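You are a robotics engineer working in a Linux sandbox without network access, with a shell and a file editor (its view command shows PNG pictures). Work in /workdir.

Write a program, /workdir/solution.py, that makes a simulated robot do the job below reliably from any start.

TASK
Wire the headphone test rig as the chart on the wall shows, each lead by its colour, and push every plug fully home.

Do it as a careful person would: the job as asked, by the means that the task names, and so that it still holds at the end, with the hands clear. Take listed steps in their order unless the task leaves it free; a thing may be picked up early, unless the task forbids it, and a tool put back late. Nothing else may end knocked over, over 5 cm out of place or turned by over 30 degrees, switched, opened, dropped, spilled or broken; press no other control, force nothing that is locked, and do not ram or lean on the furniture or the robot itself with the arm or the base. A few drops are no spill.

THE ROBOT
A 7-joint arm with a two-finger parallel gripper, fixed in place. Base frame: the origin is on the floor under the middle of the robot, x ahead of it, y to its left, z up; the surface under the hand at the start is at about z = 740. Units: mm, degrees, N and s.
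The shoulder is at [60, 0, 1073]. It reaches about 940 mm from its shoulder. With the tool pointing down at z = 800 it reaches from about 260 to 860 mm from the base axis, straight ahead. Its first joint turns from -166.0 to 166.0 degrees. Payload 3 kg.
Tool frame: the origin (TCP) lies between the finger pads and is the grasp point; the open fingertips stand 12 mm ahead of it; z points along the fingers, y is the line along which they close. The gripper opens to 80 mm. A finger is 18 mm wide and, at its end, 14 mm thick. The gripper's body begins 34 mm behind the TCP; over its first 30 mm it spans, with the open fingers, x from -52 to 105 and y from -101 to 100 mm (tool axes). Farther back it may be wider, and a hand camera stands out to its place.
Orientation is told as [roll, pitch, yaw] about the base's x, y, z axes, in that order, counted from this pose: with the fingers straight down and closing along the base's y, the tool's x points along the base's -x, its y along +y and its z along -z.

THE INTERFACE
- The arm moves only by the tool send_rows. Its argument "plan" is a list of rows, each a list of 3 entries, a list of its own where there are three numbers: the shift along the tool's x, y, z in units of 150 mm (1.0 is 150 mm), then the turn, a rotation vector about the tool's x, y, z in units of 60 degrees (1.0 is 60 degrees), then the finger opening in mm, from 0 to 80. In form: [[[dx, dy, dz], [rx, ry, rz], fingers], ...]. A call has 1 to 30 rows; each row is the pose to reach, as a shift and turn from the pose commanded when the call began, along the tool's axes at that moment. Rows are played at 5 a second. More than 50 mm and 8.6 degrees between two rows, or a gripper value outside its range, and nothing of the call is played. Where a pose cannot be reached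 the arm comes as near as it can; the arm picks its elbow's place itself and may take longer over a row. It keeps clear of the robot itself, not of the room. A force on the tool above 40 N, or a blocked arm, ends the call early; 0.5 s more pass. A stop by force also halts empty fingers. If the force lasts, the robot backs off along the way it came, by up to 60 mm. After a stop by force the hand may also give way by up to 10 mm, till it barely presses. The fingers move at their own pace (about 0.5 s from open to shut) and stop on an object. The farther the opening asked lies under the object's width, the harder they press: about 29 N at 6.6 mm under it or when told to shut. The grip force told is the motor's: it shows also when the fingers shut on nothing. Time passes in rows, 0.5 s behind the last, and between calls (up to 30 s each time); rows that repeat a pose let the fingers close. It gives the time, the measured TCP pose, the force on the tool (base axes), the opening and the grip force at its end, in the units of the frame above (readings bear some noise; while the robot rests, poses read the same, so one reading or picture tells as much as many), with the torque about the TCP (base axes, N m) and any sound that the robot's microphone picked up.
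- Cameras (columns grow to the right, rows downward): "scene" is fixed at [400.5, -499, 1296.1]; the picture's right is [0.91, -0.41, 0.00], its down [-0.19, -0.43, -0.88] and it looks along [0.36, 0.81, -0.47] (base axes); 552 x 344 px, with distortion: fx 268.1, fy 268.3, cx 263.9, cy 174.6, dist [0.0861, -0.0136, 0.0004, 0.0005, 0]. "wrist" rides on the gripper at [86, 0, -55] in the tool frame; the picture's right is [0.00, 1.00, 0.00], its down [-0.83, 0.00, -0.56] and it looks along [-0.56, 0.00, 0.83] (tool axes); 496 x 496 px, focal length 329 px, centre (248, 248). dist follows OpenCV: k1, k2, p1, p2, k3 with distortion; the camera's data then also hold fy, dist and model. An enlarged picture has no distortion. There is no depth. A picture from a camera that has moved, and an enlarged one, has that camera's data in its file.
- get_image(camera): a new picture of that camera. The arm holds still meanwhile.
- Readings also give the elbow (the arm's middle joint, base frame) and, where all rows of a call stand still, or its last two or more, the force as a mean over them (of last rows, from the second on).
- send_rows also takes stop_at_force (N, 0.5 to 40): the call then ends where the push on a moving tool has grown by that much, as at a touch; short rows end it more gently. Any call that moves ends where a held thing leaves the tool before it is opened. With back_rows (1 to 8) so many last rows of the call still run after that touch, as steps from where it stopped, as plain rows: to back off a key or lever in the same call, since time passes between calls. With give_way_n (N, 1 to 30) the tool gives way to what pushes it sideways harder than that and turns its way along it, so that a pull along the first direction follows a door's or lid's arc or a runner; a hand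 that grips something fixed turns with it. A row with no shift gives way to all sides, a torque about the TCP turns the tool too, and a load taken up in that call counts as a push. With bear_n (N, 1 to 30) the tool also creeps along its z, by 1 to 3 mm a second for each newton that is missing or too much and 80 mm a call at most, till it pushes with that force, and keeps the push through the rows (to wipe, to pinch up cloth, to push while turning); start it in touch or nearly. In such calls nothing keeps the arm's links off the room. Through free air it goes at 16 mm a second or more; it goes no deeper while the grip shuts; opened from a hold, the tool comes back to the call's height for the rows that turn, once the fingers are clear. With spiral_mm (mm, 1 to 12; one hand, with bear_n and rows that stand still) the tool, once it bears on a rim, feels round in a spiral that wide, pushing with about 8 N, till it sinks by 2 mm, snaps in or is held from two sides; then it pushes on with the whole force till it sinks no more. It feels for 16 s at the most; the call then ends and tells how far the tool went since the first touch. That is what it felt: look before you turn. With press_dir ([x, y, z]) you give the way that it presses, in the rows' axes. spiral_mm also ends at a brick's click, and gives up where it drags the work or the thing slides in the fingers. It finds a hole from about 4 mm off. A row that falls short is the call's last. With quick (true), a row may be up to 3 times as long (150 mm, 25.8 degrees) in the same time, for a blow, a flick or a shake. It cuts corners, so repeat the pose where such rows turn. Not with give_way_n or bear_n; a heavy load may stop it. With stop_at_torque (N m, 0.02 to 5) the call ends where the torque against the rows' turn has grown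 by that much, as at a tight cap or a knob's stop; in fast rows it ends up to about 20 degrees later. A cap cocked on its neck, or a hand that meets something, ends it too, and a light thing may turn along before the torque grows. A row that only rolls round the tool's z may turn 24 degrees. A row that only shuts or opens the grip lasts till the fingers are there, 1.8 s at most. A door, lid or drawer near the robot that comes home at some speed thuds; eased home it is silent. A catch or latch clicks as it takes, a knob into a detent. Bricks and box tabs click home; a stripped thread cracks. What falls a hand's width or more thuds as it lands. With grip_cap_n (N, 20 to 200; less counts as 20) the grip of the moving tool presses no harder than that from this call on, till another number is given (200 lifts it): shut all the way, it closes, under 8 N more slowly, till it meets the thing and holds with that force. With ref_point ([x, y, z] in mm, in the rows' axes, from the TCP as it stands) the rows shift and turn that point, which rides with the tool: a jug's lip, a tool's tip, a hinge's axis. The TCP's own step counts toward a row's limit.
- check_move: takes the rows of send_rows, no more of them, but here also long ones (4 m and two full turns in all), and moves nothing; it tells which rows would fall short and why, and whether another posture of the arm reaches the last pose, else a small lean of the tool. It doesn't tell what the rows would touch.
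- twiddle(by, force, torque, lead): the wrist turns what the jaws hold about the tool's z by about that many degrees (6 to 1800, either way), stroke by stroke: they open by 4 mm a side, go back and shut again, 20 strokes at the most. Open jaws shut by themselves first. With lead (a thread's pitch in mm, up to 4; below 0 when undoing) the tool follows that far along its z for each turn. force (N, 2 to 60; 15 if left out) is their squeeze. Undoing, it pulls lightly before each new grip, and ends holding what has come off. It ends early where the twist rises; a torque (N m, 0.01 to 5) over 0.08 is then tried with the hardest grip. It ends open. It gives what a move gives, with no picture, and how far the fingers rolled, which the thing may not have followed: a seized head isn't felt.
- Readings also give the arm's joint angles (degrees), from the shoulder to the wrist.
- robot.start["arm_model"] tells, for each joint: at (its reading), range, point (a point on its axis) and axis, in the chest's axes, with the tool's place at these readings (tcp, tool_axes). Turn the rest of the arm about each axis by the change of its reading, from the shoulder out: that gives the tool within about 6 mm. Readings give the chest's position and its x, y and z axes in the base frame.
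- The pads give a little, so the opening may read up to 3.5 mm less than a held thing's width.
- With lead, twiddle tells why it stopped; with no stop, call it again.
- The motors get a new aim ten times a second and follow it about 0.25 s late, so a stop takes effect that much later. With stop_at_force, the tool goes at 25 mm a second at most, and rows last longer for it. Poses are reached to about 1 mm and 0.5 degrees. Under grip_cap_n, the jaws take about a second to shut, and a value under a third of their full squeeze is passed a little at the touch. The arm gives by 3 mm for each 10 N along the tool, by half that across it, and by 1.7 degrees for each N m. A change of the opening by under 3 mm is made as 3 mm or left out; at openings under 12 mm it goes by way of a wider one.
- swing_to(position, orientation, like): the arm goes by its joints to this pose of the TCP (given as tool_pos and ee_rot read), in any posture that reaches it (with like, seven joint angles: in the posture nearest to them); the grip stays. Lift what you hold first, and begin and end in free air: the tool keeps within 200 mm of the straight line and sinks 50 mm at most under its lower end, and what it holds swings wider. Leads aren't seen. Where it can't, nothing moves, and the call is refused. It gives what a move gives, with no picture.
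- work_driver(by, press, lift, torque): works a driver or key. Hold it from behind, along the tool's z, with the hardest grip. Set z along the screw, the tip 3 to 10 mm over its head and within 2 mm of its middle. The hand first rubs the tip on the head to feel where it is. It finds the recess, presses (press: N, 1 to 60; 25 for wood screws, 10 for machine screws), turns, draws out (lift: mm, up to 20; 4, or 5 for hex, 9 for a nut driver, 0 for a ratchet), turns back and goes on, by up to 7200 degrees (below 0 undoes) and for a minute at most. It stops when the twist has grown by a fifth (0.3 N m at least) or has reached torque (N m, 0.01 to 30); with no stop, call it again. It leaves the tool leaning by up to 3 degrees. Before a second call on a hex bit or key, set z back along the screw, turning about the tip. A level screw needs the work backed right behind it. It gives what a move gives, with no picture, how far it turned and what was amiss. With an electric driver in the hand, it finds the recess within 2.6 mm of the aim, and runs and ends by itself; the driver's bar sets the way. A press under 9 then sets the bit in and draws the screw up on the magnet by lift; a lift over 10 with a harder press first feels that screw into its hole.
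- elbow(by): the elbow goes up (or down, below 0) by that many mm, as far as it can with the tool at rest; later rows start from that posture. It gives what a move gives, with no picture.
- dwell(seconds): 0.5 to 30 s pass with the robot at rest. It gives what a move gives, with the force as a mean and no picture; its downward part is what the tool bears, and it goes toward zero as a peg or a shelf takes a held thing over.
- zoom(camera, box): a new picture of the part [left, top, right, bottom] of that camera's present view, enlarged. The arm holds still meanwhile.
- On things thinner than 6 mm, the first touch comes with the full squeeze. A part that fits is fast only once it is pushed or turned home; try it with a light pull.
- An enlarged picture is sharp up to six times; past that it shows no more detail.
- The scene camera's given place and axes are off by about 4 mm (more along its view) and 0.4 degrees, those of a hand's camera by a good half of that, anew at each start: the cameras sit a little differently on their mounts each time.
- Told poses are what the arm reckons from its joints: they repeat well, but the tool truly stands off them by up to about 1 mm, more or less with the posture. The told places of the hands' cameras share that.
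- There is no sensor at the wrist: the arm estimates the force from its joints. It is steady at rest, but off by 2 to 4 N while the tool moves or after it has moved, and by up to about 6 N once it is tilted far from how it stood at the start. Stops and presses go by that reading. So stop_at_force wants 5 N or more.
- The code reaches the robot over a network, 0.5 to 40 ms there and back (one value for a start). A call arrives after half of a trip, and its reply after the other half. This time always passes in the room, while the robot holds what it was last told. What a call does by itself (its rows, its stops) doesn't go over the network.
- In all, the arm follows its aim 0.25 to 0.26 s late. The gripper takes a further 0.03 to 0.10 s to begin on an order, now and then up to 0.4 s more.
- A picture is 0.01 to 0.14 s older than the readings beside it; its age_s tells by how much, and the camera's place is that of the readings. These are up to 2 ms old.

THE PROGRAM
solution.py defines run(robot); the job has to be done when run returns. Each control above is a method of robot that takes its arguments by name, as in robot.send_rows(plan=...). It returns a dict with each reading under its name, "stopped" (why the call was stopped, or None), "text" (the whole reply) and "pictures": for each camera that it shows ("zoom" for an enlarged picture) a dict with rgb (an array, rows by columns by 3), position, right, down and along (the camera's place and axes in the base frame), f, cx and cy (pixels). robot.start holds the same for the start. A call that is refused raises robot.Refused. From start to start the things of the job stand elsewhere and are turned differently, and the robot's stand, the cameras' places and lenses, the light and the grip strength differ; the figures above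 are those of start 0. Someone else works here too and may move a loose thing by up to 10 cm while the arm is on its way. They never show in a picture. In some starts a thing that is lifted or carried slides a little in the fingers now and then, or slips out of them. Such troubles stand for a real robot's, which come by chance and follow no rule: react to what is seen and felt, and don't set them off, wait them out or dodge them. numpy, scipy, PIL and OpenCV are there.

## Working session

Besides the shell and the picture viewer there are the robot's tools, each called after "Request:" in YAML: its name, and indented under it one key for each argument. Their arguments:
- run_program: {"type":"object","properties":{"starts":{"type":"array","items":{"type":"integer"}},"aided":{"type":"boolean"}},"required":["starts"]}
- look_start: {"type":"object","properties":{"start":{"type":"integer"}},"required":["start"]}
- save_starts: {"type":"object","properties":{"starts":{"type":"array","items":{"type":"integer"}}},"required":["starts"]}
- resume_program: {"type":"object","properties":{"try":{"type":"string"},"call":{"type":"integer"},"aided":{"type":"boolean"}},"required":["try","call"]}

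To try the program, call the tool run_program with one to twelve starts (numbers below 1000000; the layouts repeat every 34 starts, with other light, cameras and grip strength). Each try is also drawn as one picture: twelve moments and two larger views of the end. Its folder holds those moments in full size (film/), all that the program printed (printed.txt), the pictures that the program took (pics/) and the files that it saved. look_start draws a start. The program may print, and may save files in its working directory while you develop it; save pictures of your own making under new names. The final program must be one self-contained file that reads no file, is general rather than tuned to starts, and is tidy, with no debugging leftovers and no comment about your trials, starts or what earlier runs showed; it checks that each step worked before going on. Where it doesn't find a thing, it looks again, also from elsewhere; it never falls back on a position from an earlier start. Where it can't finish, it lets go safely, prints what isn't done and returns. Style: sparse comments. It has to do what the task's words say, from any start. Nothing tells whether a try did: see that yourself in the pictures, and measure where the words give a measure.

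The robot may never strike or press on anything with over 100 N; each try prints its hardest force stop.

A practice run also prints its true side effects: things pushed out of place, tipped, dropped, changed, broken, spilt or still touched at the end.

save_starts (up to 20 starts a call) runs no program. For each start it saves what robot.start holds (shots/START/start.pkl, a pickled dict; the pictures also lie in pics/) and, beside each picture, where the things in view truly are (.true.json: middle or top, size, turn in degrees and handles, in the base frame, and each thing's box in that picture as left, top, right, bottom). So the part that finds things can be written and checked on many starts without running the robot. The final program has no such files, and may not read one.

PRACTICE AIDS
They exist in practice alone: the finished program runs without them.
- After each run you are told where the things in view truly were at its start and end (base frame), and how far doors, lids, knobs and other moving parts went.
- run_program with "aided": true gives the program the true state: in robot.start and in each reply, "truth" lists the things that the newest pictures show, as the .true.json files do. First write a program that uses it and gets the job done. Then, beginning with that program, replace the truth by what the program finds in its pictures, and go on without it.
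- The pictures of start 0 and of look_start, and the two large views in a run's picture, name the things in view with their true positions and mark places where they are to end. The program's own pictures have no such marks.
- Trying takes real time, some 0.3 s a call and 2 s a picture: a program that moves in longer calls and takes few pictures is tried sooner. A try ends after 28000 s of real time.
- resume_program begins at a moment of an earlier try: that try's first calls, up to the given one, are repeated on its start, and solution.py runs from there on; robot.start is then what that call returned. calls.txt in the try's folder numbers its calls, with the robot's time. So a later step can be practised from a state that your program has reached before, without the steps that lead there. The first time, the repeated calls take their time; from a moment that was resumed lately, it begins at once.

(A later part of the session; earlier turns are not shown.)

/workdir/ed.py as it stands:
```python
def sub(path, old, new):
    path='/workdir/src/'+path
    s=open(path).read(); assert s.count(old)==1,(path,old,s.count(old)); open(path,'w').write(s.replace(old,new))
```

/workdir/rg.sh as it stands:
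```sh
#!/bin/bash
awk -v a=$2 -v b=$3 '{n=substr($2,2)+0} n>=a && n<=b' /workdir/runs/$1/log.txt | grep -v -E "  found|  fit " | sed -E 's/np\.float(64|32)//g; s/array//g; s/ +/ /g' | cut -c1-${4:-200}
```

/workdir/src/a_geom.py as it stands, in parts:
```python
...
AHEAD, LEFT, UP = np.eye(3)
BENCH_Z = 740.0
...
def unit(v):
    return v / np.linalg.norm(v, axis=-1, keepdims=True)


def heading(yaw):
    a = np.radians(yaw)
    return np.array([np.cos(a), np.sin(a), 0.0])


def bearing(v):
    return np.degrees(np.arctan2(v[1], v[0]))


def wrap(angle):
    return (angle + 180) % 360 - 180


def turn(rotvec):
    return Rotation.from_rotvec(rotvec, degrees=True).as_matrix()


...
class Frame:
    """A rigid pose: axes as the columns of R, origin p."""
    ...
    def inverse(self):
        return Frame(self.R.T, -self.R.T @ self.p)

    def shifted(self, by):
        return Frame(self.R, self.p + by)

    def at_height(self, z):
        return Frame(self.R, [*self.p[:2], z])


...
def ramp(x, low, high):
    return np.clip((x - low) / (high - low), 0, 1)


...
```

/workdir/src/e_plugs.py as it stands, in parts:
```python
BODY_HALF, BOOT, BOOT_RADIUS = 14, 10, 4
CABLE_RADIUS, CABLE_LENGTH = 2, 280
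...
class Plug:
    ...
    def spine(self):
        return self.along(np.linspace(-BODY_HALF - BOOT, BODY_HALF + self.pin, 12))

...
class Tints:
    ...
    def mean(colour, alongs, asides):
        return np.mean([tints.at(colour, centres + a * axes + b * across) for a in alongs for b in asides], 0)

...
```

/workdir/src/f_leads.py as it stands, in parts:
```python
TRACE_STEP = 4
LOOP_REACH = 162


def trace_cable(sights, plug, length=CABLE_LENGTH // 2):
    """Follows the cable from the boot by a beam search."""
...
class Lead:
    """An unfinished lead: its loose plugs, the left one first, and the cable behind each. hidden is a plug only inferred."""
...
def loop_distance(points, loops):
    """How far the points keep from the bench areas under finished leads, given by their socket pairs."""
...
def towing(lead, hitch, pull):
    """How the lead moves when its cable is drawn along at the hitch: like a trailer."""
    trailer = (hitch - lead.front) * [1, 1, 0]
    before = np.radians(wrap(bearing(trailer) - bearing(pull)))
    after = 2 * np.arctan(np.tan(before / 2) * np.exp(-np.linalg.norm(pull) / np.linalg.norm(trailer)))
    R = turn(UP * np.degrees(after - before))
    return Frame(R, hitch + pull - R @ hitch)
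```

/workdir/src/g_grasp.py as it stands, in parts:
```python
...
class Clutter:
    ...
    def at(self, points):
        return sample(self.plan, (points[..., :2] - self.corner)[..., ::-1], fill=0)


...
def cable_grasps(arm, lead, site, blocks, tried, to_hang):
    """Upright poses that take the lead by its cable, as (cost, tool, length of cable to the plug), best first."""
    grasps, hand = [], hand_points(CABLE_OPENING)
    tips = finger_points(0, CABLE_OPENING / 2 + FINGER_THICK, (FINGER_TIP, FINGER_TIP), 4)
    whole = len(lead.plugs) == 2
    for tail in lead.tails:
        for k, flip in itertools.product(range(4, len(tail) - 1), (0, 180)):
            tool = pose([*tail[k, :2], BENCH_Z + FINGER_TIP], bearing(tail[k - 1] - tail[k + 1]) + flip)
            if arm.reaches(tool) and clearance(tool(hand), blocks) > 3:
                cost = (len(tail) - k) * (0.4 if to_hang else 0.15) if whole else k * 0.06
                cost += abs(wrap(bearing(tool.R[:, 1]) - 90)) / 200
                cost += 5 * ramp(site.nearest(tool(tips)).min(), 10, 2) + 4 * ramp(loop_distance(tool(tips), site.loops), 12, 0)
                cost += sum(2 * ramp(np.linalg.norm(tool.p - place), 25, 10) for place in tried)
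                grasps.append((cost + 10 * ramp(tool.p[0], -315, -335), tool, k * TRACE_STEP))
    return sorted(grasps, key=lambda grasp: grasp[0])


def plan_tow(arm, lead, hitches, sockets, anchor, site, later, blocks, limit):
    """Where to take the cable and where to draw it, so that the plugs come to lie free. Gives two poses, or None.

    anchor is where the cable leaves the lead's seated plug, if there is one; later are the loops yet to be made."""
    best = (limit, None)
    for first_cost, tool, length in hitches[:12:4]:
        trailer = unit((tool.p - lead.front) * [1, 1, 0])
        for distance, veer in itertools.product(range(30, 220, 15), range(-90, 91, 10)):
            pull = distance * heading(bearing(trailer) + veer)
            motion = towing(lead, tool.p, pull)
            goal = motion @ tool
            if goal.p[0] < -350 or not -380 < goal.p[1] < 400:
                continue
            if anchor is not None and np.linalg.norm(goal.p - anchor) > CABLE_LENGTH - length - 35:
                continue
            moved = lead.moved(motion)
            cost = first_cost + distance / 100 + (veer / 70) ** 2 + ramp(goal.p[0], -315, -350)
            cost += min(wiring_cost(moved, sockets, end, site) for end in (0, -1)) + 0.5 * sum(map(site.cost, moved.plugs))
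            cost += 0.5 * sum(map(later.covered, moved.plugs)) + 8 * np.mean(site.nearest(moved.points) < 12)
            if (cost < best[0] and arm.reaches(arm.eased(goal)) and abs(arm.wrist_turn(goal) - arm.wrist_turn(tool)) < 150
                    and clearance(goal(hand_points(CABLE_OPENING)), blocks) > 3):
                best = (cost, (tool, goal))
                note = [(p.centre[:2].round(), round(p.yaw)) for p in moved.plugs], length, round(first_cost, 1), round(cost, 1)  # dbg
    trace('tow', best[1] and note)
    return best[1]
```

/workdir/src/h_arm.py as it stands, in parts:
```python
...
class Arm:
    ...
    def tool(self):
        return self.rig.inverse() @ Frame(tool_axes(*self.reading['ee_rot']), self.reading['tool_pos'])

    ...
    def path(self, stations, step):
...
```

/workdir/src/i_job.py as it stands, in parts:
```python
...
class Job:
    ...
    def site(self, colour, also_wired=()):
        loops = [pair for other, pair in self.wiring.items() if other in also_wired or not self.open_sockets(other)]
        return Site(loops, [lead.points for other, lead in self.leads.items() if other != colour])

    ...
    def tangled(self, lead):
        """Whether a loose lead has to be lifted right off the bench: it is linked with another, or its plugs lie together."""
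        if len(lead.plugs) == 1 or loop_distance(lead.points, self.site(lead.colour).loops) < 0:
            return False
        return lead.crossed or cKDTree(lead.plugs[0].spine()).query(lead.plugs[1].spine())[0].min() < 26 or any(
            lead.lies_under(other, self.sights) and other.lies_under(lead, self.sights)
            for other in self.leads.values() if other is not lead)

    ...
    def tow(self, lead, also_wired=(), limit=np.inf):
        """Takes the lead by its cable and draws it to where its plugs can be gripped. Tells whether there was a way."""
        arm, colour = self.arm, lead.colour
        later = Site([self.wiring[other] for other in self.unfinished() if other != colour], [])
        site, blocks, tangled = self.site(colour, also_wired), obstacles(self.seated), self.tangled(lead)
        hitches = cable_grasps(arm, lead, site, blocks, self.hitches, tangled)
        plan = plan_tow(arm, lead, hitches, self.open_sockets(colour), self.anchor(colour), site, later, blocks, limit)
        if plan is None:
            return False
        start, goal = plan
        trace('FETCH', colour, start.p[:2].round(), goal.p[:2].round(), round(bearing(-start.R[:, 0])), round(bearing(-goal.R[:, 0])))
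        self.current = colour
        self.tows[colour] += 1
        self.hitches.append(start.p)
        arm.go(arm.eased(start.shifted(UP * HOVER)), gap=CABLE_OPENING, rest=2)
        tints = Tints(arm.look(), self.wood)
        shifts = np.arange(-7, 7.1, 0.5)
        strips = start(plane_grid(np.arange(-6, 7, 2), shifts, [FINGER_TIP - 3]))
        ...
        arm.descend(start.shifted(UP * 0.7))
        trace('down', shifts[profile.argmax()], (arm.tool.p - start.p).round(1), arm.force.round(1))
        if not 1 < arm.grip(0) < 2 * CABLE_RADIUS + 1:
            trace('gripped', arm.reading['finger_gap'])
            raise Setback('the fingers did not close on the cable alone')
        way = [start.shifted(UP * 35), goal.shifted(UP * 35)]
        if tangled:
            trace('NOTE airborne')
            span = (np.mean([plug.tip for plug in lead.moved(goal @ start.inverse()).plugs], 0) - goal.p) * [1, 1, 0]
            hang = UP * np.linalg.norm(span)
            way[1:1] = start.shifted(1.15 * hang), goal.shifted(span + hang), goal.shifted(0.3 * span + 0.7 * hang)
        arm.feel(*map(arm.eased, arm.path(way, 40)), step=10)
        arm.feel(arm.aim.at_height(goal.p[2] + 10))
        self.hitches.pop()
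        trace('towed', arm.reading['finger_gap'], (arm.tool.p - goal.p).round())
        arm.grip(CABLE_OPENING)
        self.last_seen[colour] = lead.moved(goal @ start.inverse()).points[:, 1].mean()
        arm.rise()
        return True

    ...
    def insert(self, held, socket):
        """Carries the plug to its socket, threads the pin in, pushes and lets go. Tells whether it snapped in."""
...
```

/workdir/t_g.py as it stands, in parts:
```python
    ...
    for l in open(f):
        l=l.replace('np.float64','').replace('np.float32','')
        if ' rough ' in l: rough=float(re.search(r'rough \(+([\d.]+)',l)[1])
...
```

```bash
cd /workdir && cat src/h_arm.py src/b_rig.py src/z_test.py src/zz_final.py final.py sc.py; ./lg.sh 023_start122 "==|SETBACK|NOTE|FETCH" | tail -5; ls runs/023_start122
```

```text
CRAMPED = 255  # the arm twists itself where its wrist comes nearer to the shoulder
GIVE = 0.25  # mm per N of a level push


class Blocked(Exception):
    """A move through free air met something or fell short."""


class Arm:
    """Moves the tool and takes pictures, both in the rig's frame once that is known."""

    def __init__(self, robot):
        self.robot = robot
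        self.rig = Frame()
        self.reading = robot.start
        self.gap = 80.0
        self.aim = self.tool
        self.mount = self.tool.inverse() @ told_camera(robot.start['pictures']['wrist'])
        self.mount_error = Frame()
        self.lens = View(robot.start['pictures']['wrist'])
        self.sounds = ''
        model = robot.start['arm_model']
        shoulder, elbow, wrist = np.array(model['point'])[[1, 3, 5]]
        hand = np.array(model['tool_axes']) @ (np.array(model['tcp']) - wrist)
        self.shoulder = shoulder + robot.start['chest position']
        self.length = np.linalg.norm(elbow - shoulder) + np.linalg.norm(wrist - elbow)
        self.wrist_middle = np.mean(model['range'][-1])
        self.wrist_offset, self.hand_length = np.hypot(hand[0], hand[1]), hand[2]

    @property
    def tool(self):
        return self.rig.inverse() @ Frame(tool_axes(*self.reading['ee_rot']), self.reading['tool_pos'])

    @property
    def force(self):
        return np.array(self.reading['force']) @ self.rig.R

    @property
    def holding(self):
        return self.gap == 0 and self.reading['finger_gap'] > 1

    def set_rig(self, rig):
        change = rig.inverse() @ self.rig
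        self.aim, self.shoulder, self.rig = change @ self.aim, change(self.shoulder), rig

    def stretch(self, tool):
        """How far the wrist is from the shoulder at this pose."""
        axis = tool.R[:, 2]
        v = tool.p - self.hand_length * axis - self.shoulder
        along = v @ axis
        return np.hypot(np.linalg.norm(v - along * axis) - self.wrist_offset, along)

    def spare_reach(self, tool):
        return self.length - self.stretch(tool)

    def wrist_turn(self, tool):
        """How far the last joint stands from the middle of its range at this pose."""
        return wrap(bearing(tool.R[:, 1]) - 90 - bearing(tool.p - self.shoulder) + self.wrist_middle)

    def reaches(self, tool):
        return CRAMPED < self.stretch(tool) < self.length - 5 and abs(self.wrist_turn(tool)) < 150

    def eased(self, tool):
        """The pose, leaned away from the robot by as much as keeps the arm from cramping."""
        axis = heading(bearing(tool.p - self.shoulder) + 90)
        leaned = [Frame(turn(axis * lean) @ tool.R, tool.p) for lean in range(0, 22, 3)]
        return max(leaned, key=lambda tool: min(self.stretch(tool), CRAMPED + 45))

    def unwind(self):
        """Where the joints have wandered from the plain posture, takes that up again, high over the bench."""
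        joints = self.reading['joint angles']
        if abs(joints[2]) < 40 and abs(joints[4]) < 70:
            return
        self.play(self.path([self.eased(self.aim.at_height(max(self.aim.p[2], BOX_TOP + 170)))], 30))
        perch = self.rig @ self.viewpoint([-140, self.aim.p[1], BENCH_Z], 360, 0)
        angles = Rotation.from_matrix(perch.R @ tool_axes(0, 0, 0)).as_euler('xyz', degrees=True)
        azimuth = float(bearing(perch.p - self.rig(self.shoulder)))
        self.reading = self.robot.swing_to(position=perch.p.tolist(), orientation=angles.tolist(),
                                           like=[azimuth, 15, 0, 115, 0, 75, azimuth - float(angles[2])])
        trace('NOTE unwind', joints, self.reading['joint angles'])
        self.aim = self.tool

    def path(self, stations, step):
        poses, last = [], self.aim
        for goal in stations:
            swing = self.wrist_turn(goal) - self.wrist_turn(last)
            swing += wrap(bearing(goal.R[:, 1]) - bearing(last.R[:, 1]) - swing)
            shift, lean = goal.p - last.p, turn_of(turn(-UP * swing) @ goal.R @ last.R.T)
            count = int(max(np.linalg.norm(shift) / step, np.linalg.norm(lean + UP * swing) / 8)) + 1
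            poses += [Frame(turn(UP * swing * k) @ turn(lean * k) @ last.R, last.p + shift * k)
                      for k in np.arange(1, count + 1) / count]
            last = goal
        return poses

    def play(self, poses, **options):
        """Sends the poses as rows. Tells whether all of them were played."""
        for first in range(0, len(poses), 30):
            batch = poses[first:first + 30]
            rows = [self.aim.inverse() @ goal for goal in batch]
            plan = [[(row.p / 150).tolist(), (turn_of(row.R) / 60).tolist(), float(self.gap)] for row in rows]
            self.reading = self.robot.send_rows(plan=plan, **options)
            self.aim = batch[-1]
            self.sounds += ' '.join(line for line in self.reading['text'].splitlines() if 'heard' in line)
            if self.reading['stopped']:
                self.aim = self.tool
                return False
        return True

    def go(self, *stations, gap=None, step=40.0, rest=0):
        """A move through free air."""
        self.gap = self.gap if gap is None else gap
        goal = stations[-1]
        done = self.play(self.path(stations, step) + [goal] * rest)
        shift, spin = self.tool.p - goal.p, turn_of(self.tool.R @ goal.R.T)
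        # The robot's own aim isn't told; with no load it is where the tool stands, give or take some friction.
        trust = 0.3 if np.linalg.norm(shift) < 1.3 and np.linalg.norm(spin) < 0.6 else 1.0
        self.aim = Frame(turn(spin * trust) @ goal.R, goal.p + shift * trust)
        if not done or np.linalg.norm(shift) > 12:
            raise Blocked(self.reading['stopped'] or 'the pose is out of reach')

    def feel(self, *stations, force=13, step=4):
        """A slow move that ends where it meets a resistance. Tells whether it got to its end."""
        return self.play(self.path(stations, step), stop_at_force=force)

    def descend(self, goal):
        """Feels its way down to a pose; the last bit goes by the measured height, as the bench may be very near."""
        if self.feel(goal.shifted(UP * 2)):
            self.feel(self.aim.shifted(UP * max(goal.p[2] - self.tool.p[2], -3)))

    def rise(self):
        """Lifts the empty hand so high that a cable caught on a finger is felt, and steps out from under such a one."""
        top = self.eased(self.aim.at_height(max(self.aim.p[2], BOX_TOP + 105)))
        for side in 0, 50, -50, 90, -90:
            spot = top.shifted(side * top.R[:, 1] * [1, 1, 0])
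            detour = [self.aim.at_height(BOX_TOP + 35), spot.at_height(BOX_TOP + 35)] if side else []
            if self.feel(*detour, spot, step=10):
                return
            trace('NOTE snagged', self.tool.p.round(), self.force.round(1))
            self.grip(80)

    def bear(self, way, force, spiral):
        self.play([self.aim] * 5, bear_n=force, press_dir=(way @ self.aim.R).tolist(), spiral_mm=spiral)

    def wiggle(self, way, force):
        """Keeps pushing while the tool goes round in small loops, which frees a cocked pin."""
        angles = np.linspace(0, 4 * np.pi, 25)[1:]
        poses = [self.aim.shifted(np.sin(a / 4) * (3.5 * np.sin(a) * UP + 1.2 * np.cos(a) * LEFT)) for a in angles]
        self.play(poses, bear_n=force, press_dir=(way @ self.aim.R).tolist())
        trace('wiggle', (self.tool.p - self.aim.p).round(1), self.force.round(1), self.sounds)
        self.aim = self.tool.shifted(GIVE * force * way)

    def grip(self, gap):
        self.gap = gap
        self.play([self.aim] * 2)
        return self.reading['finger_gap']

    def view_of(self, picture):
        told = self.rig.inverse() @ told_camera(picture)
        return View(picture, told @ self.mount_error, told @ self.mount.inverse(), self.reading['finger_gap'])

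    def look(self):
        return self.view_of(self.robot.get_image(camera='wrist')['pictures']['wrist'])

    def find_mount(self):
        """Takes the camera's told place on the hand anew, with the arm at rest."""
        camera = told_camera(self.robot.get_image(camera='wrist')['pictures']['wrist'])
        self.mount = (self.rig @ self.tool).inverse() @ camera
        trace('mount', self.mount.p.round(2), self.mount.R[:, 2].round(4))

    def zoom(self, target, span):
        """An enlarged picture of what lies within `span` of the target."""
        self.lens.camera = self.tool @ self.mount @ self.mount_error
        half = min(span * self.lens.focal[0] / np.linalg.norm(target - self.lens.camera.p), self.lens.size[0] / 2)
        middle = np.clip(self.lens.project(target), half, self.lens.size - half)
        box = np.concatenate([middle - half, middle + half]).astype(int).tolist()
        return self.view_of(self.robot.zoom(camera='wrist', box=box)['pictures']['zoom'])

    def viewpoint(self, target, distance, slant, yaw=0.0, off_axis=26):
        """A pose that shows the target clear of the fingers, from `slant` off the vertical or as near as reach allows."""
        for slant in np.arange(slant, slant + 50, 6):
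            a = np.radians(slant)
            eye = np.asarray(target) - distance * (np.sin(a) * heading(yaw) - np.cos(a) * UP)
            R = tool_axes(0, off_axis - slant, yaw)
            tool = Frame(R, eye - R @ self.mount.p)
            if self.spare_reach(tool) > 25:
                break
        return tool
def find_rig(views):
    """Matches the row of pale, black, teal and grey box tops. Gives (score up to 1, rig frame in the base)."""
    cell = 6.0
    axis = np.arange(-1200, 1201, cell)
    grid = plane_grid(axis, axis, [BOX_TOP])
    maps = np.zeros((4,) + grid.shape[:2], np.float32)
    count = np.zeros(grid.shape[:2], np.float32)
    for view in views:
        seen = view.shows(grid)
        rgb = sample(cv2.GaussianBlur(view.rgb, (0, 0), 1), view.project(grid))
        c = chroma(rgb)
        warmth = c[..., 0] - c[..., 1]
        level = rgb.max(-1) / np.percentile(view.rgb.max(-1), 85)
        teal = ramp(-warmth, 0.3, 0.45) * ramp(-c[..., 0], 0.15, 0.28) * ramp(c[..., 1], 0.55, 0.42)
        plain = ramp(np.abs(warmth), 0.34, 0.22)
        wood = ramp(warmth, 0.25, 0.4) * ramp(level, 0.35, 0.55)
        maps += seen * (np.stack([plain * ramp(level, 0.55, 0.75), plain * ramp(level, 0.72, 0.52), teal, wood]) - 0.3)
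        count += seen
    maps /= np.maximum(count, 1) * 0.7
    span = np.arange(-62, 63) * cell
    offsets = plane_grid(span, span, [0.0])
    best = (-1.0, None)
    for yaw in range(-120, 121, 3):
        x, y = offsets @ heading(yaw), offsets @ heading(yaw + 90)
        row = (x > 0) & (x < BOX_DEPTH)
        parts = [row & (np.abs(y) > 202) & (np.abs(y) < RIG_HALF), row & (y > 6) & (y < 190),
                 row & (y < -6) & (y > -190), (x < -90) & (x > -200) & (np.abs(y) < 250)]
        score = sum(weight * cv2.filter2D(layer, -1, (part / part.sum()).astype(np.float32))
                    for weight, layer, part in zip((0.25, 0.25, 0.4, 0.1), maps, parts))
        ahead = grid @ heading(yaw)
        score[(ahead < 350) | (np.hypot(grid[..., 0], grid[..., 1]) > 900)] = -1
        at = np.unravel_index(score.argmax(), score.shape)
        if score[at] > best[0]:
            best = (float(score[at]), Frame(turn(UP * yaw), grid[at] * [1, 1, 0]))
    return best
DBG = {}


def trace(*a):
    line = ' '.join(str(x) for x in a)
    job = DBG.get('job')
    with open('log.txt', 'a') as f:
        f.write('%6.1f #%d %s\n' % (job.arm.reading['t'] if job else 0, DBG.get('n', 0), line))


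def compare(label, plug):
    job, best = DBG['job'], None
    for t in DBG.get('truth') or []:
        if t['name'] == plug.colour + ' plug':
            a = np.radians(t.get('tilt', 0))
            ax = heading(t['yaw'] + 90) * np.sin(a) - UP * np.cos(a)
            q = plug.at(np.array(t['centre']) - ax * (10 if plug.wide else 2), ax).moved(job.arm.rig.inverse())
            if best is None or np.linalg.norm(q.centre - plug.centre) < np.linalg.norm(best.centre - plug.centre):
                best = q
    tilt = lambda p: np.degrees(np.arcsin(p.axis[2]))
    s = '%s %s yaw %.0f tilt %.1f' % (label, plug.centre.round(1), plug.yaw, tilt(plug))
    if best is not None and np.linalg.norm(best.centre - plug.centre) < 30:
        s += ' | err %s yaw %.1f | true z %.1f tilt %.0f' % ((plug.centre - best.centre).round(1), wrap(plug.yaw - best.yaw), best.centre[2], tilt(best))
    trace(s)


class Spy:
    def __init__(self, robot):
        self._r, self.start, self.Refused = robot, robot.start, robot.Refused

    def __getattr__(self, name):
        def call(**kw):
            r = getattr(self._r, name)(**kw)
            DBG['n'] = DBG.get('n', 0) + 1
            if r.get('pictures'):
                DBG['truth'] = r.get('truth')
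                arm = DBG['job'].arm
                DBG.setdefault('pics', []).append(dict(n=DBG['n'], name=name, truth=r.get('truth'), rig=(arm.rig.R, arm.rig.p), err=(arm.mount_error.R, arm.mount_error.p),
                                                       mount=(arm.mount.R, arm.mount.p), gap=arm.reading['finger_gap'], wood=DBG['job'].wood))
            if name == 'send_rows':
                heard = [l for l in r['text'].splitlines() if 'heard' in l]
                if (heard or r['stopped']) and 'spiral_mm' not in kw:
                    trace('NOTE', heard, r['stopped'])
                DBG.setdefault('joints', []).append(r['joint angles'])
            return r
        return call


def run(robot):
    import pickle
    DBG.clear()
    DBG['start'] = {k: robot.start[k] for k in ('arm_model', 'chest position')}
    job = DBG['job'] = Job(Spy(robot))
    try:
        try:
            job.work()
        except job.troubles as trouble:
            print(f'Not done: {trouble}.')
        job.finish()
    finally:
        pickle.dump({k: v for k, v in DBG.items() if k != 'job'}, open('dbg.pkl', 'wb'))
        print('seated', len(job.seated))


def show_scan(job):
    g = plane_grid(np.arange(40, -360, -1.5), np.arange(450, -450, -1.5), [BENCH_Z + 3])
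    best = np.full(g.shape[:2], 1e9)
    im = np.zeros(g.shape, np.uint8)
    for t in job.sights:
        d = np.where(t.view.shows(g), np.linalg.norm(g - t.view.camera.p, axis=-1), 2e9)
        m = d < best
        im[m] = sample(t.view.rgb, t.view.project(g))[m]
        best = np.minimum(best, d)
    px = lambda p: (int((450 - p[1]) / 1.5), int((40 - p[0]) / 1.5))
    for lead in job.leads.values():
        for tail, plug in zip(lead.tails, lead.plugs):
            for p in tail[::3]:
                cv2.circle(im, px(p), 1, (0, 0, 0), -1)
            cv2.line(im, px(plug.centre), px(plug.tip), (255, 0, 255), 1)
    cv2.putText(im, str(DBG['n']), (3, 16), 0, 0.55, (255, 0, 255), 2)
    DBG.setdefault('scans', []).append(im)


def show_grasp(clutter, grasp, plug):
    im = cv2.resize((np.dstack([clutter.plan] * 3) * 255).astype(np.uint8), None, fx=2, fy=2, interpolation=cv2.INTER_NEAREST)
    pts = np.concatenate([grasp.tool(finger_points(grasp.opening / 2, grasp.opening / 2 + 14, (12, 12), 3)), plug.spine()])
    for q in ((pts[:, :2] - clutter.corner) * 2).astype(int):
        cv2.circle(im, (int(q[1]), int(q[0])), 1, (255, 0, 0), -1)
    im = im[::-1, ::-1].copy()
    cv2.putText(im, str(DBG['n']), (3, 16), 0, 0.55, (255, 0, 255), 2)
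    DBG.setdefault('grasps', []).append(im)
def run(robot):
    job = Job(robot)
    try:
        job.work()
    except job.troubles as trouble:
        print(f'Not done: the wiring was broken off ({trouble}).')
    job.finish()
import glob,re,py_compile
parts=[]
for f in sorted(glob.glob('/workdir/src/[a-y]_*.py'))+['/workdir/src/zz_final.py']:
    L=[l for l in open(f).read().splitlines() if not re.match(r'\s*(trace\(|compare\(|show_)',l) and not l.endswith('# dbg')]
    parts.append('\n'.join(L).strip('\n'))
open('/workdir/solution.py','w').write('\n\n\n'.join(parts)+'\n'); py_compile.compile('/workdir/solution.py',doraise=True)
# sc.py run:slice ...
from dbg import *
ims=[]
for a in sys.argv[1:]:
    r,sl=a.split('@'); S=pickle.load(open(f'runs/{r}/dbg.pkl','rb'))['scans']
    ns=[int(l.split()[1][1:]) for l in open(f'runs/{r}/log.txt') if ' scan ' in l]
    for part in sl.split(','):
        lo,hi=map(int,(part+'-'+part).split('-')[:2]); ims+=[S[k] for k,n in enumerate(ns) if lo<=n<=hi]
montage(ims,4 if len(ims)>9 else 3,'view/m.png',(420,187) if len(ims)>9 else (550,245))
1425.1 #781 == white 2 [(([-225., 320.]), 34), (([-260., 134.]), -161)] [] 8.8
1491.2 #823 SETBACK white no loose plug is to be seen
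1491.2 #823 NOTE put down [-19. 161. 791.] [-234. 161. 757.]
1491.2 #824 NOTE ['heard: pop'] None
1551.2 #853 FETCH white [-314. 157.] [-265. 232.] 3 42
calls.txt
dbg.pkl
film
film.png
log.txt
pics
printed.txt
solution.py
```

```bash
cd /workdir && python3 sc.py 023_start122@0-90,380-520 && ./rg.sh 023_start122 10 64 200
```

```text
 22.6 #15 scan 3 hidden [] missing set()
 22.6 #15 order [('blue', 1), ('yellow', 0), ('red', 1), ('white', 0), ('orange', 1), ('green', 1)] 6.6 under [('white', 'yellow'), ('yellow', 'white')]
 22.6 #15 tow ([(([-237., 41.]), 31), (([-213., -4.]), 27)], 120, (2.6), (7.8))
 22.6 #15 FETCH yellow [-235. 96.] [-341. -67.] -47 2
 31.3 #20 down 0.0 [ 0.8 -0. 0.7] [ 1.8 -0.1 1.8]
 32.5 #21 NOTE airborne
 58.0 #25 towed 3.0 [ 0. 0. 10.]
 80.4 #35 scan 4 hidden [] missing set()
 80.4 #35 order [('blue', 1), ('red', 1), ('white', 0), ('yellow', 1), ('orange', 1), ('green', 1)] 2.3 under []
 80.4 #35 tow ([(([-192., 125.]), -46), (([-177., 211.]), 22)], 136, (0.9), (2.7))
 80.4 #35 FETCH white [-283. 216.] [-312. 219.] 16 20
 89.7 #40 down 0.0 [-0.1 -0.4 0.4] [-7.9 -2.4 26.2]
 90.8 #41 NOTE airborne
 115.6 #45 towed 3.0 [-0. -0. 10.]
 159.6 #63 scan 8 hidden ['white'] missing set()
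 159.6 #63 order [('red', 1), ('white', 0), ('blue', 1), ('yellow', 1), ('orange', 1), ('green', 1)] 2.3 under []
 159.6 #63 tow ([(([-133., 343.]), -9), (([-143., 291.]), -9)], 136, (0.6), (1.4))
 159.6 #63 FETCH red [-215. 329.] [-285. 355.] 58 54
```

View /workdir/view/m.png

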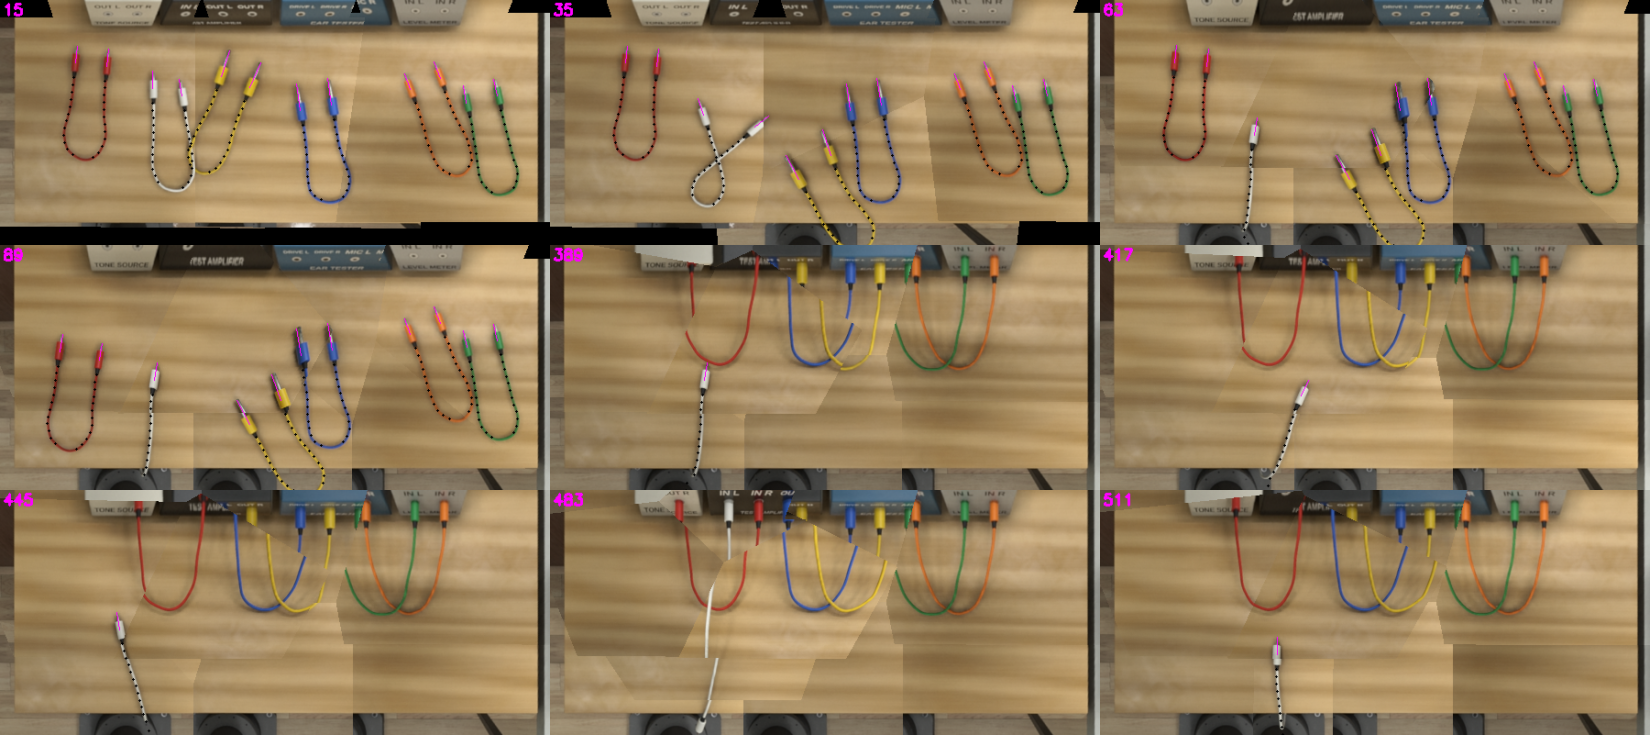

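```bash
cd /workdir && for r in runs/02[1-3]_*; do grep -B3 -A4 "NOTE airborne" $r/log.txt | grep -E "FETCH| tow |scan" | sed "s|^|$(basename $r) |" | sed 's/np.float64//g; s/array//g; s/  */ /g' | cut -c1-150; done; cat src/e_plugs.py | head -60; head -30 src/a_geom.py
```

```text
021_start46 534.3 #307 tow ([(([-244., -89.]), 39), (([-197., -143.]), 32)], 100, (4.5), (14.0))
021_start46 534.3 #307 FETCH blue [-315. -194.] [-296. -217.] 12 25
021_start53 749.1 #402 tow ([(([-209., 326.]), -39), (([-202., 343.]), 1)], 136, (1.0), (2.7))
021_start53 749.1 #402 FETCH red [-309. 389.] [-338. 398.] 37 39
021_start53 808.0 #424 tow ([(([-246., 361.]), 48), (([-294., 354.]), 106)], 96, (4.8), (19.7))
021_start53 808.0 #424 FETCH red [-315. 409.] [-330. 275.] -3 57
021_start53 1077.2 #579 tow ([(([-244., 284.]), 113), (([-306., 284.]), 139)], 28, (12.3), (27.1))
021_start53 1077.2 #579 FETCH red [-316. 410.] [-266. 253.] 65 154
021_start6 481.3 #287 tow ([(([-231., 49.]), -55), (([-281., 12.]), -58)], 100, (4.5), (11.4))
021_start6 481.3 #287 FETCH blue [-313. 77.] [-301. 151.] -28 -49
021_start6 742.5 #423 FETCH orange [-280. 76.] [-310. 76.] -29 -19
021_start6 765.9 #437 FETCH orange [-280. 77.] [-310. 77.] -33 -22
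021_start6 984.3 #554 tow ([(([-250., -55.]), -69), (([-239., -26.]), -20)], 68, (8.2), (11.2))
021_start6 984.3 #554 FETCH orange [-304. 6.] [-285. 30.] -47 -68
021_start72 329.2 #194 tow ([(([-115., -32.]), -10), (([-126., -82.]), -8)], 136, (5.2), (8.7))
021_start72 329.2 #194 FETCH blue [-208. -4.] [-267. -16.] 39 51
021_start72 485.1 #269 tow ([(([-210., -99.]), 51), (([-225., -132.]), 93)], 128, (1.9), (7.4))
021_start72 485.1 #269 FETCH blue [-280. -46.] [-278. -256.] -66 -10
021_start77 235.0 #142 tow ([(([-145., -131.]), 12), (([-134., -180.]), 10)], 136, (5.9), (8.8))
021_start77 235.0 #142 FETCH orange [-244. -213.] [-288. -203.] -28 -38
021_start77 416.1 #235 tow ([(([-201., -140.]), -72), (([-184., -169.]), -39)], 124, (2.7), (6.4))
021_start77 416.1 #235 FETCH orange [-300. -171.] [-286. -37.] 68 22
021_start88 429.1 #257 tow ([(([-236., 182.]), -10), (([-224., 138.]), -6)], 100, (4.6), (14.8))
021_start88 429.1 #257 FETCH yellow [-315. 210.] [-347. 143.] -38 -4
022_start106 299.3 #181 tow ([(([-116., -32.]), -10), (([-127., -82.]), -8)], 136, (4.9), (8.4))
022_start106 299.3 #181 FETCH blue [-209. -4.] [-268. -17.] 38 51
022_start106 454.0 #257 tow ([(([-211., 49.]), -67), (([-239., 75.]), -14)], 136, (1.1), (8.7))
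022_start106 454.0 #257 FETCH blue [-269. -12.] [-293. 181.] 44 -13
022_start110 542.0 #310 tow ([(([-221., 84.]), 46), (([-242., 85.]), 78)], 136, (0.8), (2.3))
022_start110 542.0 #310 FETCH yellow [-292. -29.] [-286. -58.] 6 13
022_start110 590.2 #324 tow ([(([-225., 12.]), -6), (([-213., 49.]), 45)], 136, (0.8), (3.5))
022_start110 590.2 #324 FETCH yellow [-296. -66.] [-325. -61.] 9 -1
022_start122 388.0 #227 tow ([(([-254., 6.]), 33), (([-228., -33.]), 32)], 96, (5.2), (10.4))
022_start122 388.0 #227 FETCH yellow [-316. -73.] [-326. -101.] 21 28
022_start123 240.2 #137 tow ([(([-237., -69.]), 65), (([-230., -129.]), 76)], 136, (1.0), (7.3))
022_start123 240.2 #137 FETCH yellow [-295. -188.] [-313. -229.] -43 -40
023_start106 183.4 #117 tow ([(([-128., 64.]), 21), (([-110., 15.]), 19)], 92, (5.3), (9.5))
023_start106 183.4 #117 FETCH yellow [-186. -32.] [-216. -30.] 30 19
023_start106 239.2 #137 tow ([(([-196., -120.]), 31), (([-230., -81.]), 85)], 136, (0.9), (2.5))
023_start106 239.2 #137 FETCH yellow [-201. -81.] [-284. -224.] 17 17
023_start106 289.9 #156 tow ([(([-178., -149.]), 18), (([-191., -111.]), 53)], 132, (6.5), (13.3))
023_start106 289.9 #156 FETCH blue [-235. -63.] [-308. -211.] 52 101
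023_start106 391.5 #196 tow ([(([-242., -141.]), 49), (([-242., -165.]), 69)], 124, (6.4), (13.5))
023_start106 391.5 #196 FETCH blue [-279. -238.] [-313. -287.] 0 -3
023_start108 100.4 #63 tow ([(([-181., -39.]), -2), (([-188., -91.]), 2)], 136, (1.1), (7.2))
023_start108 100.4 #63 FETCH blue [-306. -35.] [-334. -43.] 51 56
023_start108 241.8 #133 tow ([(([-227., -132.]), -59), (([-213., -107.]), -26)], 92, (5.4), (7.2))
023_start108 241.8 #133 FETCH orange [-294. -77.] [-320. -62.] -34 -34
023_start108 369.5 #200 tow ([(([-235., 113.]), -107), (([-220., 152.]), -72)], 72, (8.4), (13.5))
023_start108 369.5 #200 FETCH blue [-316. 29.] [-188. 195.] 110 44
023_start108 501.3 #265 tow ([(([-227., -122.]), -59), (([-241., -126.]), -53)], 116, (3.0), (4.7))
023_start108 501.3 #265 FETCH orange [-314. -22.] [-294. -0.] -34 -45
023_start111 175.9 #108 tow ([(([-148., -133.]), 13), (([-135., -182.]), 13)], 136, (6.0), (8.9))
023_start111 175.9 #108 FETCH orange [-243. -213.] [-288. -211.] -31 -38
023_start111 382.4 #208 tow ([(([-224., -110.]), -95), (([-206., -127.]), -54)], 136, (1.1), (5.1))
023_start111 382.4 #208 FETCH orange [-300. -182.] [-275. 26.] 56 -5
023_start119 108.0 #67 tow ([(([-248., -134.]), 46), (([-210., -171.]), 46)], 128, (1.8), (7.2))
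023_start119 108.0 #67 FETCH orange [-294. -96.] [-319. -274.] -49 2
023_start122 22.6 #15 tow ([(([-237., 41.]), 31), (([-213., -4.]), 27)], 120, (2.6), (7.8))
023_start122 22.6 #15 FETCH yellow [-235. 96.] [-341. -67.] -47 2
023_start122 80.4 #35 tow ([(([-192., 125.]), -46), (([-177., 211.]), 22)], 136, (0.9), (2.7))
023_start122 80.4 #35 FETCH white [-283. 216.] [-312. 219.] 16 20
BODY_HALF, BOOT, BOOT_RADIUS = 14, 10, 4
CABLE_RADIUS, CABLE_LENGTH = 2, 280
FRONT_EDGE, REAR_EDGE = slice(20, 29), slice(29, None)  # among the points of an outline


class Plug:
    """A plug: the centre of its coloured body, and its axis toward the pin."""

    def __init__(self, colour, wide, centre=(0, 0, 0), axis=(1, 0, 0)):
        self.colour, self.wide = colour, wide
        self.radius, self.pin = (7, 30) if wide else (6, 14)
        self.centre, self.axis = np.array(centre, float), np.array(axis, float)

    def at(self, centre, axis):
        return Plug(self.colour, self.wide, centre, axis)

    def moved(self, frame):
        return self.at(frame(self.centre), frame.R @ self.axis)

    def seated(self, socket):
        return self.at(socket_place(socket) - BODY_HALF * AHEAD, AHEAD)

    def along(self, distance):
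        return self.centre + np.multiply.outer(distance, self.axis)

    def spine(self):
        return self.along(np.linspace(-BODY_HALF - BOOT, BODY_HALF + self.pin, 12))

    def footprint(self):
        """The plug's tip, the cable that is lifted with it, and the outsides of the fingers that take it."""
        aside = (self.radius + 16) * heading(self.yaw + 90)
        return np.array([self.tip, *self.along([-24, -48, -72]), self.along(-4) + aside, self.along(-4) - aside])

    @property
    def tip(self):
        return self.along(BODY_HALF + self.pin)

    @property
    def yaw(self):
        return bearing(self.axis)


class Tints:
    """Per pixel of a view, from 0 to 1: how much it is of each lead's colour, and how dark."""

    def __init__(self, view, wood):
        self.view = view
        smooth = cv2.GaussianBlur(view.rgb, (0, 0), 0.8)
        self.chroma = chroma(smooth) - chroma(wood).astype(np.float32)
        self.level = smooth.max(-1) / np.float32(wood.max())
        self.maps = {'dark': ramp(self.level, 0.55, 0.3)}

    def map(self, colour):
        if colour not in self.maps:
            goal = np.array(COLOURS[colour], np.float32)
            share = self.chroma @ goal / (goal @ goal)
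            cosine = self.chroma @ unit(goal) / np.maximum(np.linalg.norm(self.chroma, axis=-1), 1e-3)
            like = ramp(share, 0.2, 0.75) * ramp(cosine, 0.85, 0.94)
            if colour == 'white':
                like *= ramp(share, 2.0, 1.5) * ramp(self.level, 0.35, 0.5)
"""Wires the headphone test rig as the wall chart shows. Units: mm, degrees, N."""
import collections
import copy
import functools
import itertools

import cv2
import numpy as np
from scipy import ndimage
from scipy.optimize import least_squares
from scipy.spatial import cKDTree
from scipy.spatial.transform import Rotation

AHEAD, LEFT, UP = np.eye(3)
BENCH_Z = 740.0

# The rig. Its frame: x into the front panels, y to the left, origin on the floor under their middle.
BOX_TOP = BENCH_Z + 78
BOX_DEPTH = 120
RIG_HALF = 302
SOCKET_Y = np.array([273, 231, 161, 119, 77, 35, -35, -77, -119, -161, -231, -273], float)
SOCKET_Z = BENCH_Z + 45
WIDE_SOCKETS = range(4, 8)
DARK_PANELS = range(2, 10)


def unit(v):
    return v / np.linalg.norm(v, axis=-1, keepdims=True)
```

```bash
cd /workdir && cp -r src src_023 && cat > p.py <<'EOF'
import sys; sys.path.insert(0,'/workdir')
from ed import sub
open('src/f_leads.py','a').write('''

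def hung(lead, tool, length, side):
    """The U that a lead makes to one side of the fingers when it has hung from them and is laid down."""
    plugs, tails = [], []
    for plug, run in zip(lead.plugs, (length, length - np.sign(length) * CABLE_LENGTH)):
        angles = np.clip((np.arange(0, abs(run), TRACE_STEP) - 9) / HUNG_BEND, 0, np.pi / 2)
        ways = np.column_stack([np.sign(run) * np.cos(angles), side * np.sin(angles), 0 * angles]) @ tool.R.T
        tails.append((tool.at_height(BENCH_Z + 3).p + TRACE_STEP * ways.cumsum(0))[::-1])
        plugs.append(plug.at(tails[-1][0] + (BOOT + BODY_HALF) * ways[-1], ways[-1]))
    return Lead(plugs, tails)


def drags(lead, tool):
    """Yields (cost, the lead, its motion) for the ways to draw it over the bench."""
    for distance, veer in itertools.product(range(30, 220, 15), range(-90, 91, 10)):
        pull = distance * heading(bearing(tool.p - lead.front) + veer)
        yield distance / 100 + (veer / 70) ** 2, lead, towing(lead, tool.p, pull)


def lifts(lead, tool, length):
    """Yields (cost, the lead in its new shape, its motion) for the ways to carry it through the air."""
    for side in -1, 1:
        shape = hung(lead, tool, length, side)
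        for x, y, way in itertools.product(range(-340, -260, 25), range(-240, 241, 20), range(-45, 46, 15)):
            swing, shift = wrap(way - bearing(side * tool.R[:, 1])), np.array([x - tool.p[0], y, 0])
            if abs(swing) < 110:
                R = turn(UP * swing)
                yield (np.linalg.norm(shift) + abs(swing)) / 200, shape, Frame(R, tool.p + shift - R @ tool.p)
''')
sub('f_leads.py', "LOOP_REACH = 162\n", "LOOP_REACH = 162\nHUNG_BEND = 25\nBENCH_EDGE = -325\n")
sub('g_grasp.py', '''as (cost, tool, length of cable to the plug), best first."""''', '''best first: (cost, tool, length along its x to the plug)."""''')
sub('g_grasp.py', "tool, k * TRACE_STEP))", "tool, TRACE_STEP * (k if flip else -k)))")
sub('g_grasp.py', '''def plan_tow(arm, lead, hitches, sockets, anchor, site, later, blocks, limit):''', '''def plan_tow(arm, lead, hitches, sockets, anchor, site, later, blocks, limit, to_hang):''')
sub('g_grasp.py', '''        trailer = unit((tool.p - lead.front) * [1, 1, 0])
        for distance, veer in itertools.product(range(30, 220, 15), range(-90, 91, 10)):
            pull = distance * heading(bearing(trailer) + veer)
            motion = towing(lead, tool.p, pull)
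            goal = motion @ tool
            if goal.p[0] < -350 or not -380 < goal.p[1] < 400:
                continue
            if anchor is not None and np.linalg.norm(goal.p - anchor) > CABLE_LENGTH - length - 35:
                continue
            moved = lead.moved(motion)
            cost = first_cost + distance / 100 + (veer / 70) ** 2 + ramp(goal.p[0], -315, -350)
''', '''        for cost, shape, motion in lifts(lead, tool, length) if to_hang else drags(lead, tool):
            goal = motion @ tool
            cost += first_cost + ramp(goal.p[0], BENCH_EDGE + 10, BENCH_EDGE - 25)
            if cost > best[0] or goal.p[0] < BENCH_EDGE - 25 or not -380 < goal.p[1] < 400:
                continue
            if anchor is not None and np.linalg.norm(goal.p - anchor) > CABLE_LENGTH - abs(length) - 35:
                continue
            moved = shape.moved(motion)
''')
sub('g_grasp.py', "best = (cost, (tool, goal))", "best = (cost, (tool, goal, moved))")
sub('g_grasp.py', "10 * ramp(tool.p[0], -315, -335)", "10 * ramp(tool.p[0] - BENCH_EDGE, 10, -10)")
sub('g_grasp.py', '''so that the plugs come to lie free. Gives two poses, or None.
''', '''so that the plugs come to lie free.

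    Gives the two poses and the lead as it will lie, or None.''')
sub('i_job.py', "site, later, blocks, limit)\n", "site, later, blocks, limit, tangled)\n")
sub('i_job.py', "start, goal = plan", "start, goal, moved = plan")
sub('i_job.py', '''            span = (np.mean([plug.tip for plug in lead.moved(goal @ start.inverse()).plugs], 0) - goal.p) * [1, 1, 0]
            hang = UP * np.linalg.norm(span)
            way[1:1] = start.shifted(1.15 * hang), goal.shifted(span + hang), goal.shifted(0.3 * span + 0.7 * hang)
''', '''            trail = moved.plugs[0].axis
            short, long = sorted((plug.tip - goal.p) @ trail for plug in moved.plugs)
            way[1:1] = (start.shifted((long + 30) * UP), goal.shifted(long * trail + (long + 15) * UP),
                        goal.shifted(short * (0.8 * trail + UP)), goal.shifted(short * (0.3 * trail + 0.7 * UP)))
''')
sub('i_job.py', "lead.moved(goal @ start.inverse()).points[:, 1].mean()", "moved.points[:, 1].mean()")
sub('i_job.py', '''        """Whether a loose lead has to be lifted right off the bench: it is linked with another, or its plugs lie together."""
        if len(lead.plugs) == 1 or loop_distance(lead.points, self.site(lead.colour).loops) < 0:
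            return False
        return lead.crossed or cKDTree(lead.plugs[0].spine()).query(lead.plugs[1].spine())[0].min() < 26 or any(
''', '''        """Whether a loose lead has to be lifted right up: it hangs over the edge, is crossed or is linked with another."""
        if len(lead.plugs) == 1 or loop_distance(lead.points, self.site(lead.colour).loops) < 0:
            return False
        if lead.hidden and lead.points[:, 0].min() < BENCH_EDGE:
            return True
        return lead.crossed or cKDTree(lead.plugs[0].spine()).query(lead.plugs[1].spine())[0].min() < 26 or any(
''')
EOF
python3 p.py; grep -n -A6 "def plan_tow" src/g_grasp.py; cat src/zz_exp.py; cat src/zz_fault.py
```

```text
201:def plan_tow(arm, lead, hitches, sockets, anchor, site, later, blocks, limit, to_hang):
202-    """Where to take the cable and where to draw it, so that the plugs come to lie free.
203-
204-    Gives the two poses and the lead as it will lie, or None.
205-    anchor is where the cable leaves the lead's seated plug, if there is one; later are the loops yet to be made."""
206-    best = (limit, None)
207-    for first_cost, tool, length in hitches[:12:4]:
_insert = Job.insert
_check = Job.check_grip


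def exp_insert(self, held, socket):
    arm, mouth = self.arm, socket_place(socket)
    DBG['k'] = DBG.get('k', -1) + 1
    mode = DBG['k'] % 3
    trace('FAULT mode', mode, held.colour, socket)
    if mode == 0:
        roll = plan_seat(arm, self.grasp.held, socket, obstacles(self.seated))[1]
        before = placing(held, mouth - 18 * AHEAD, roll)
        arm.go(arm.aim.shifted(AHEAD * min(-60 - arm.aim.p[0], 0)), before.shifted(UP * 30), before, step=20, rest=2)
        arm.sounds = ''
        arm.go(placing(held, mouth - AHEAD, roll), step=4)
        self.touched.add(socket)
        arm.bear(AHEAD, 6, 3)
        depth = arm.tool(held.tip)[0]
        arm.play(arm.path([arm.aim.shifted(AHEAD * (held.pin * 0.5 - depth))], 2))
        trace('FAULT partial', depth, arm.sounds)
        arm.grip(2 * held.radius + 10)
        arm.aim, self.grasp = arm.tool, None
        arm.go(arm.aim.shifted(UP * 50), step=20)
        arm.sounds = ''
        return False
    DBG['tilt'] = 5.5 if mode == 1 else -5.5
    return _insert(self, held, socket)


def exp_check(self, held, socket, roll):
    seen = _check(self, held, socket, roll)
    axis = turn(LEFT * DBG['tilt']) @ seen.axis
    return seen.at(seen.tip - axis * (BODY_HALF + seen.pin), axis)


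Job.insert, Job.check_grip = exp_insert, exp_check


_insert = Job.insert


def rng():
    if 'rng' not in DBG:
        DBG['rng'] = np.random.default_rng(int(DBG['job'].robot.start['pictures']['wrist']['rgb'].sum()))
    return DBG['rng']


def faulty_insert(self, held, socket):
    arm, u = self.arm, rng().random()
    if u < 0.3:
        roll = plan_seat(arm, self.grasp.held, socket, obstacles(self.seated))[1]
        clear = arm.aim.shifted(AHEAD * min(-60 - arm.aim.p[0], 0))
        before = placing(held, socket_place(socket) - 18 * AHEAD, roll)
        path = arm.path([clear, before.shifted(UP * 30), before], 20)
        k = int(rng().integers(1, len(path) + 1))
        arm.play(path[:k])
        trace('FAULT drop', held.colour, socket, k, len(path), arm.tool.p.round())
        arm.grip(24)
        arm.play([arm.aim] * 2)
        arm.grip(0)
        raise Blocked('fault')
    if u < 0.45:
        tilt, shift = rng().uniform(-14, 14), rng().uniform(-1, 1, 3) * [6, 0, 3]
        trace('FAULT slide', held.colour, socket, round(tilt), shift.round(1))
        held = held.at(held.centre + shift, turn(LEFT * tilt) @ held.axis)
    return _insert(self, held, socket)


Job.insert = faulty_insert
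```

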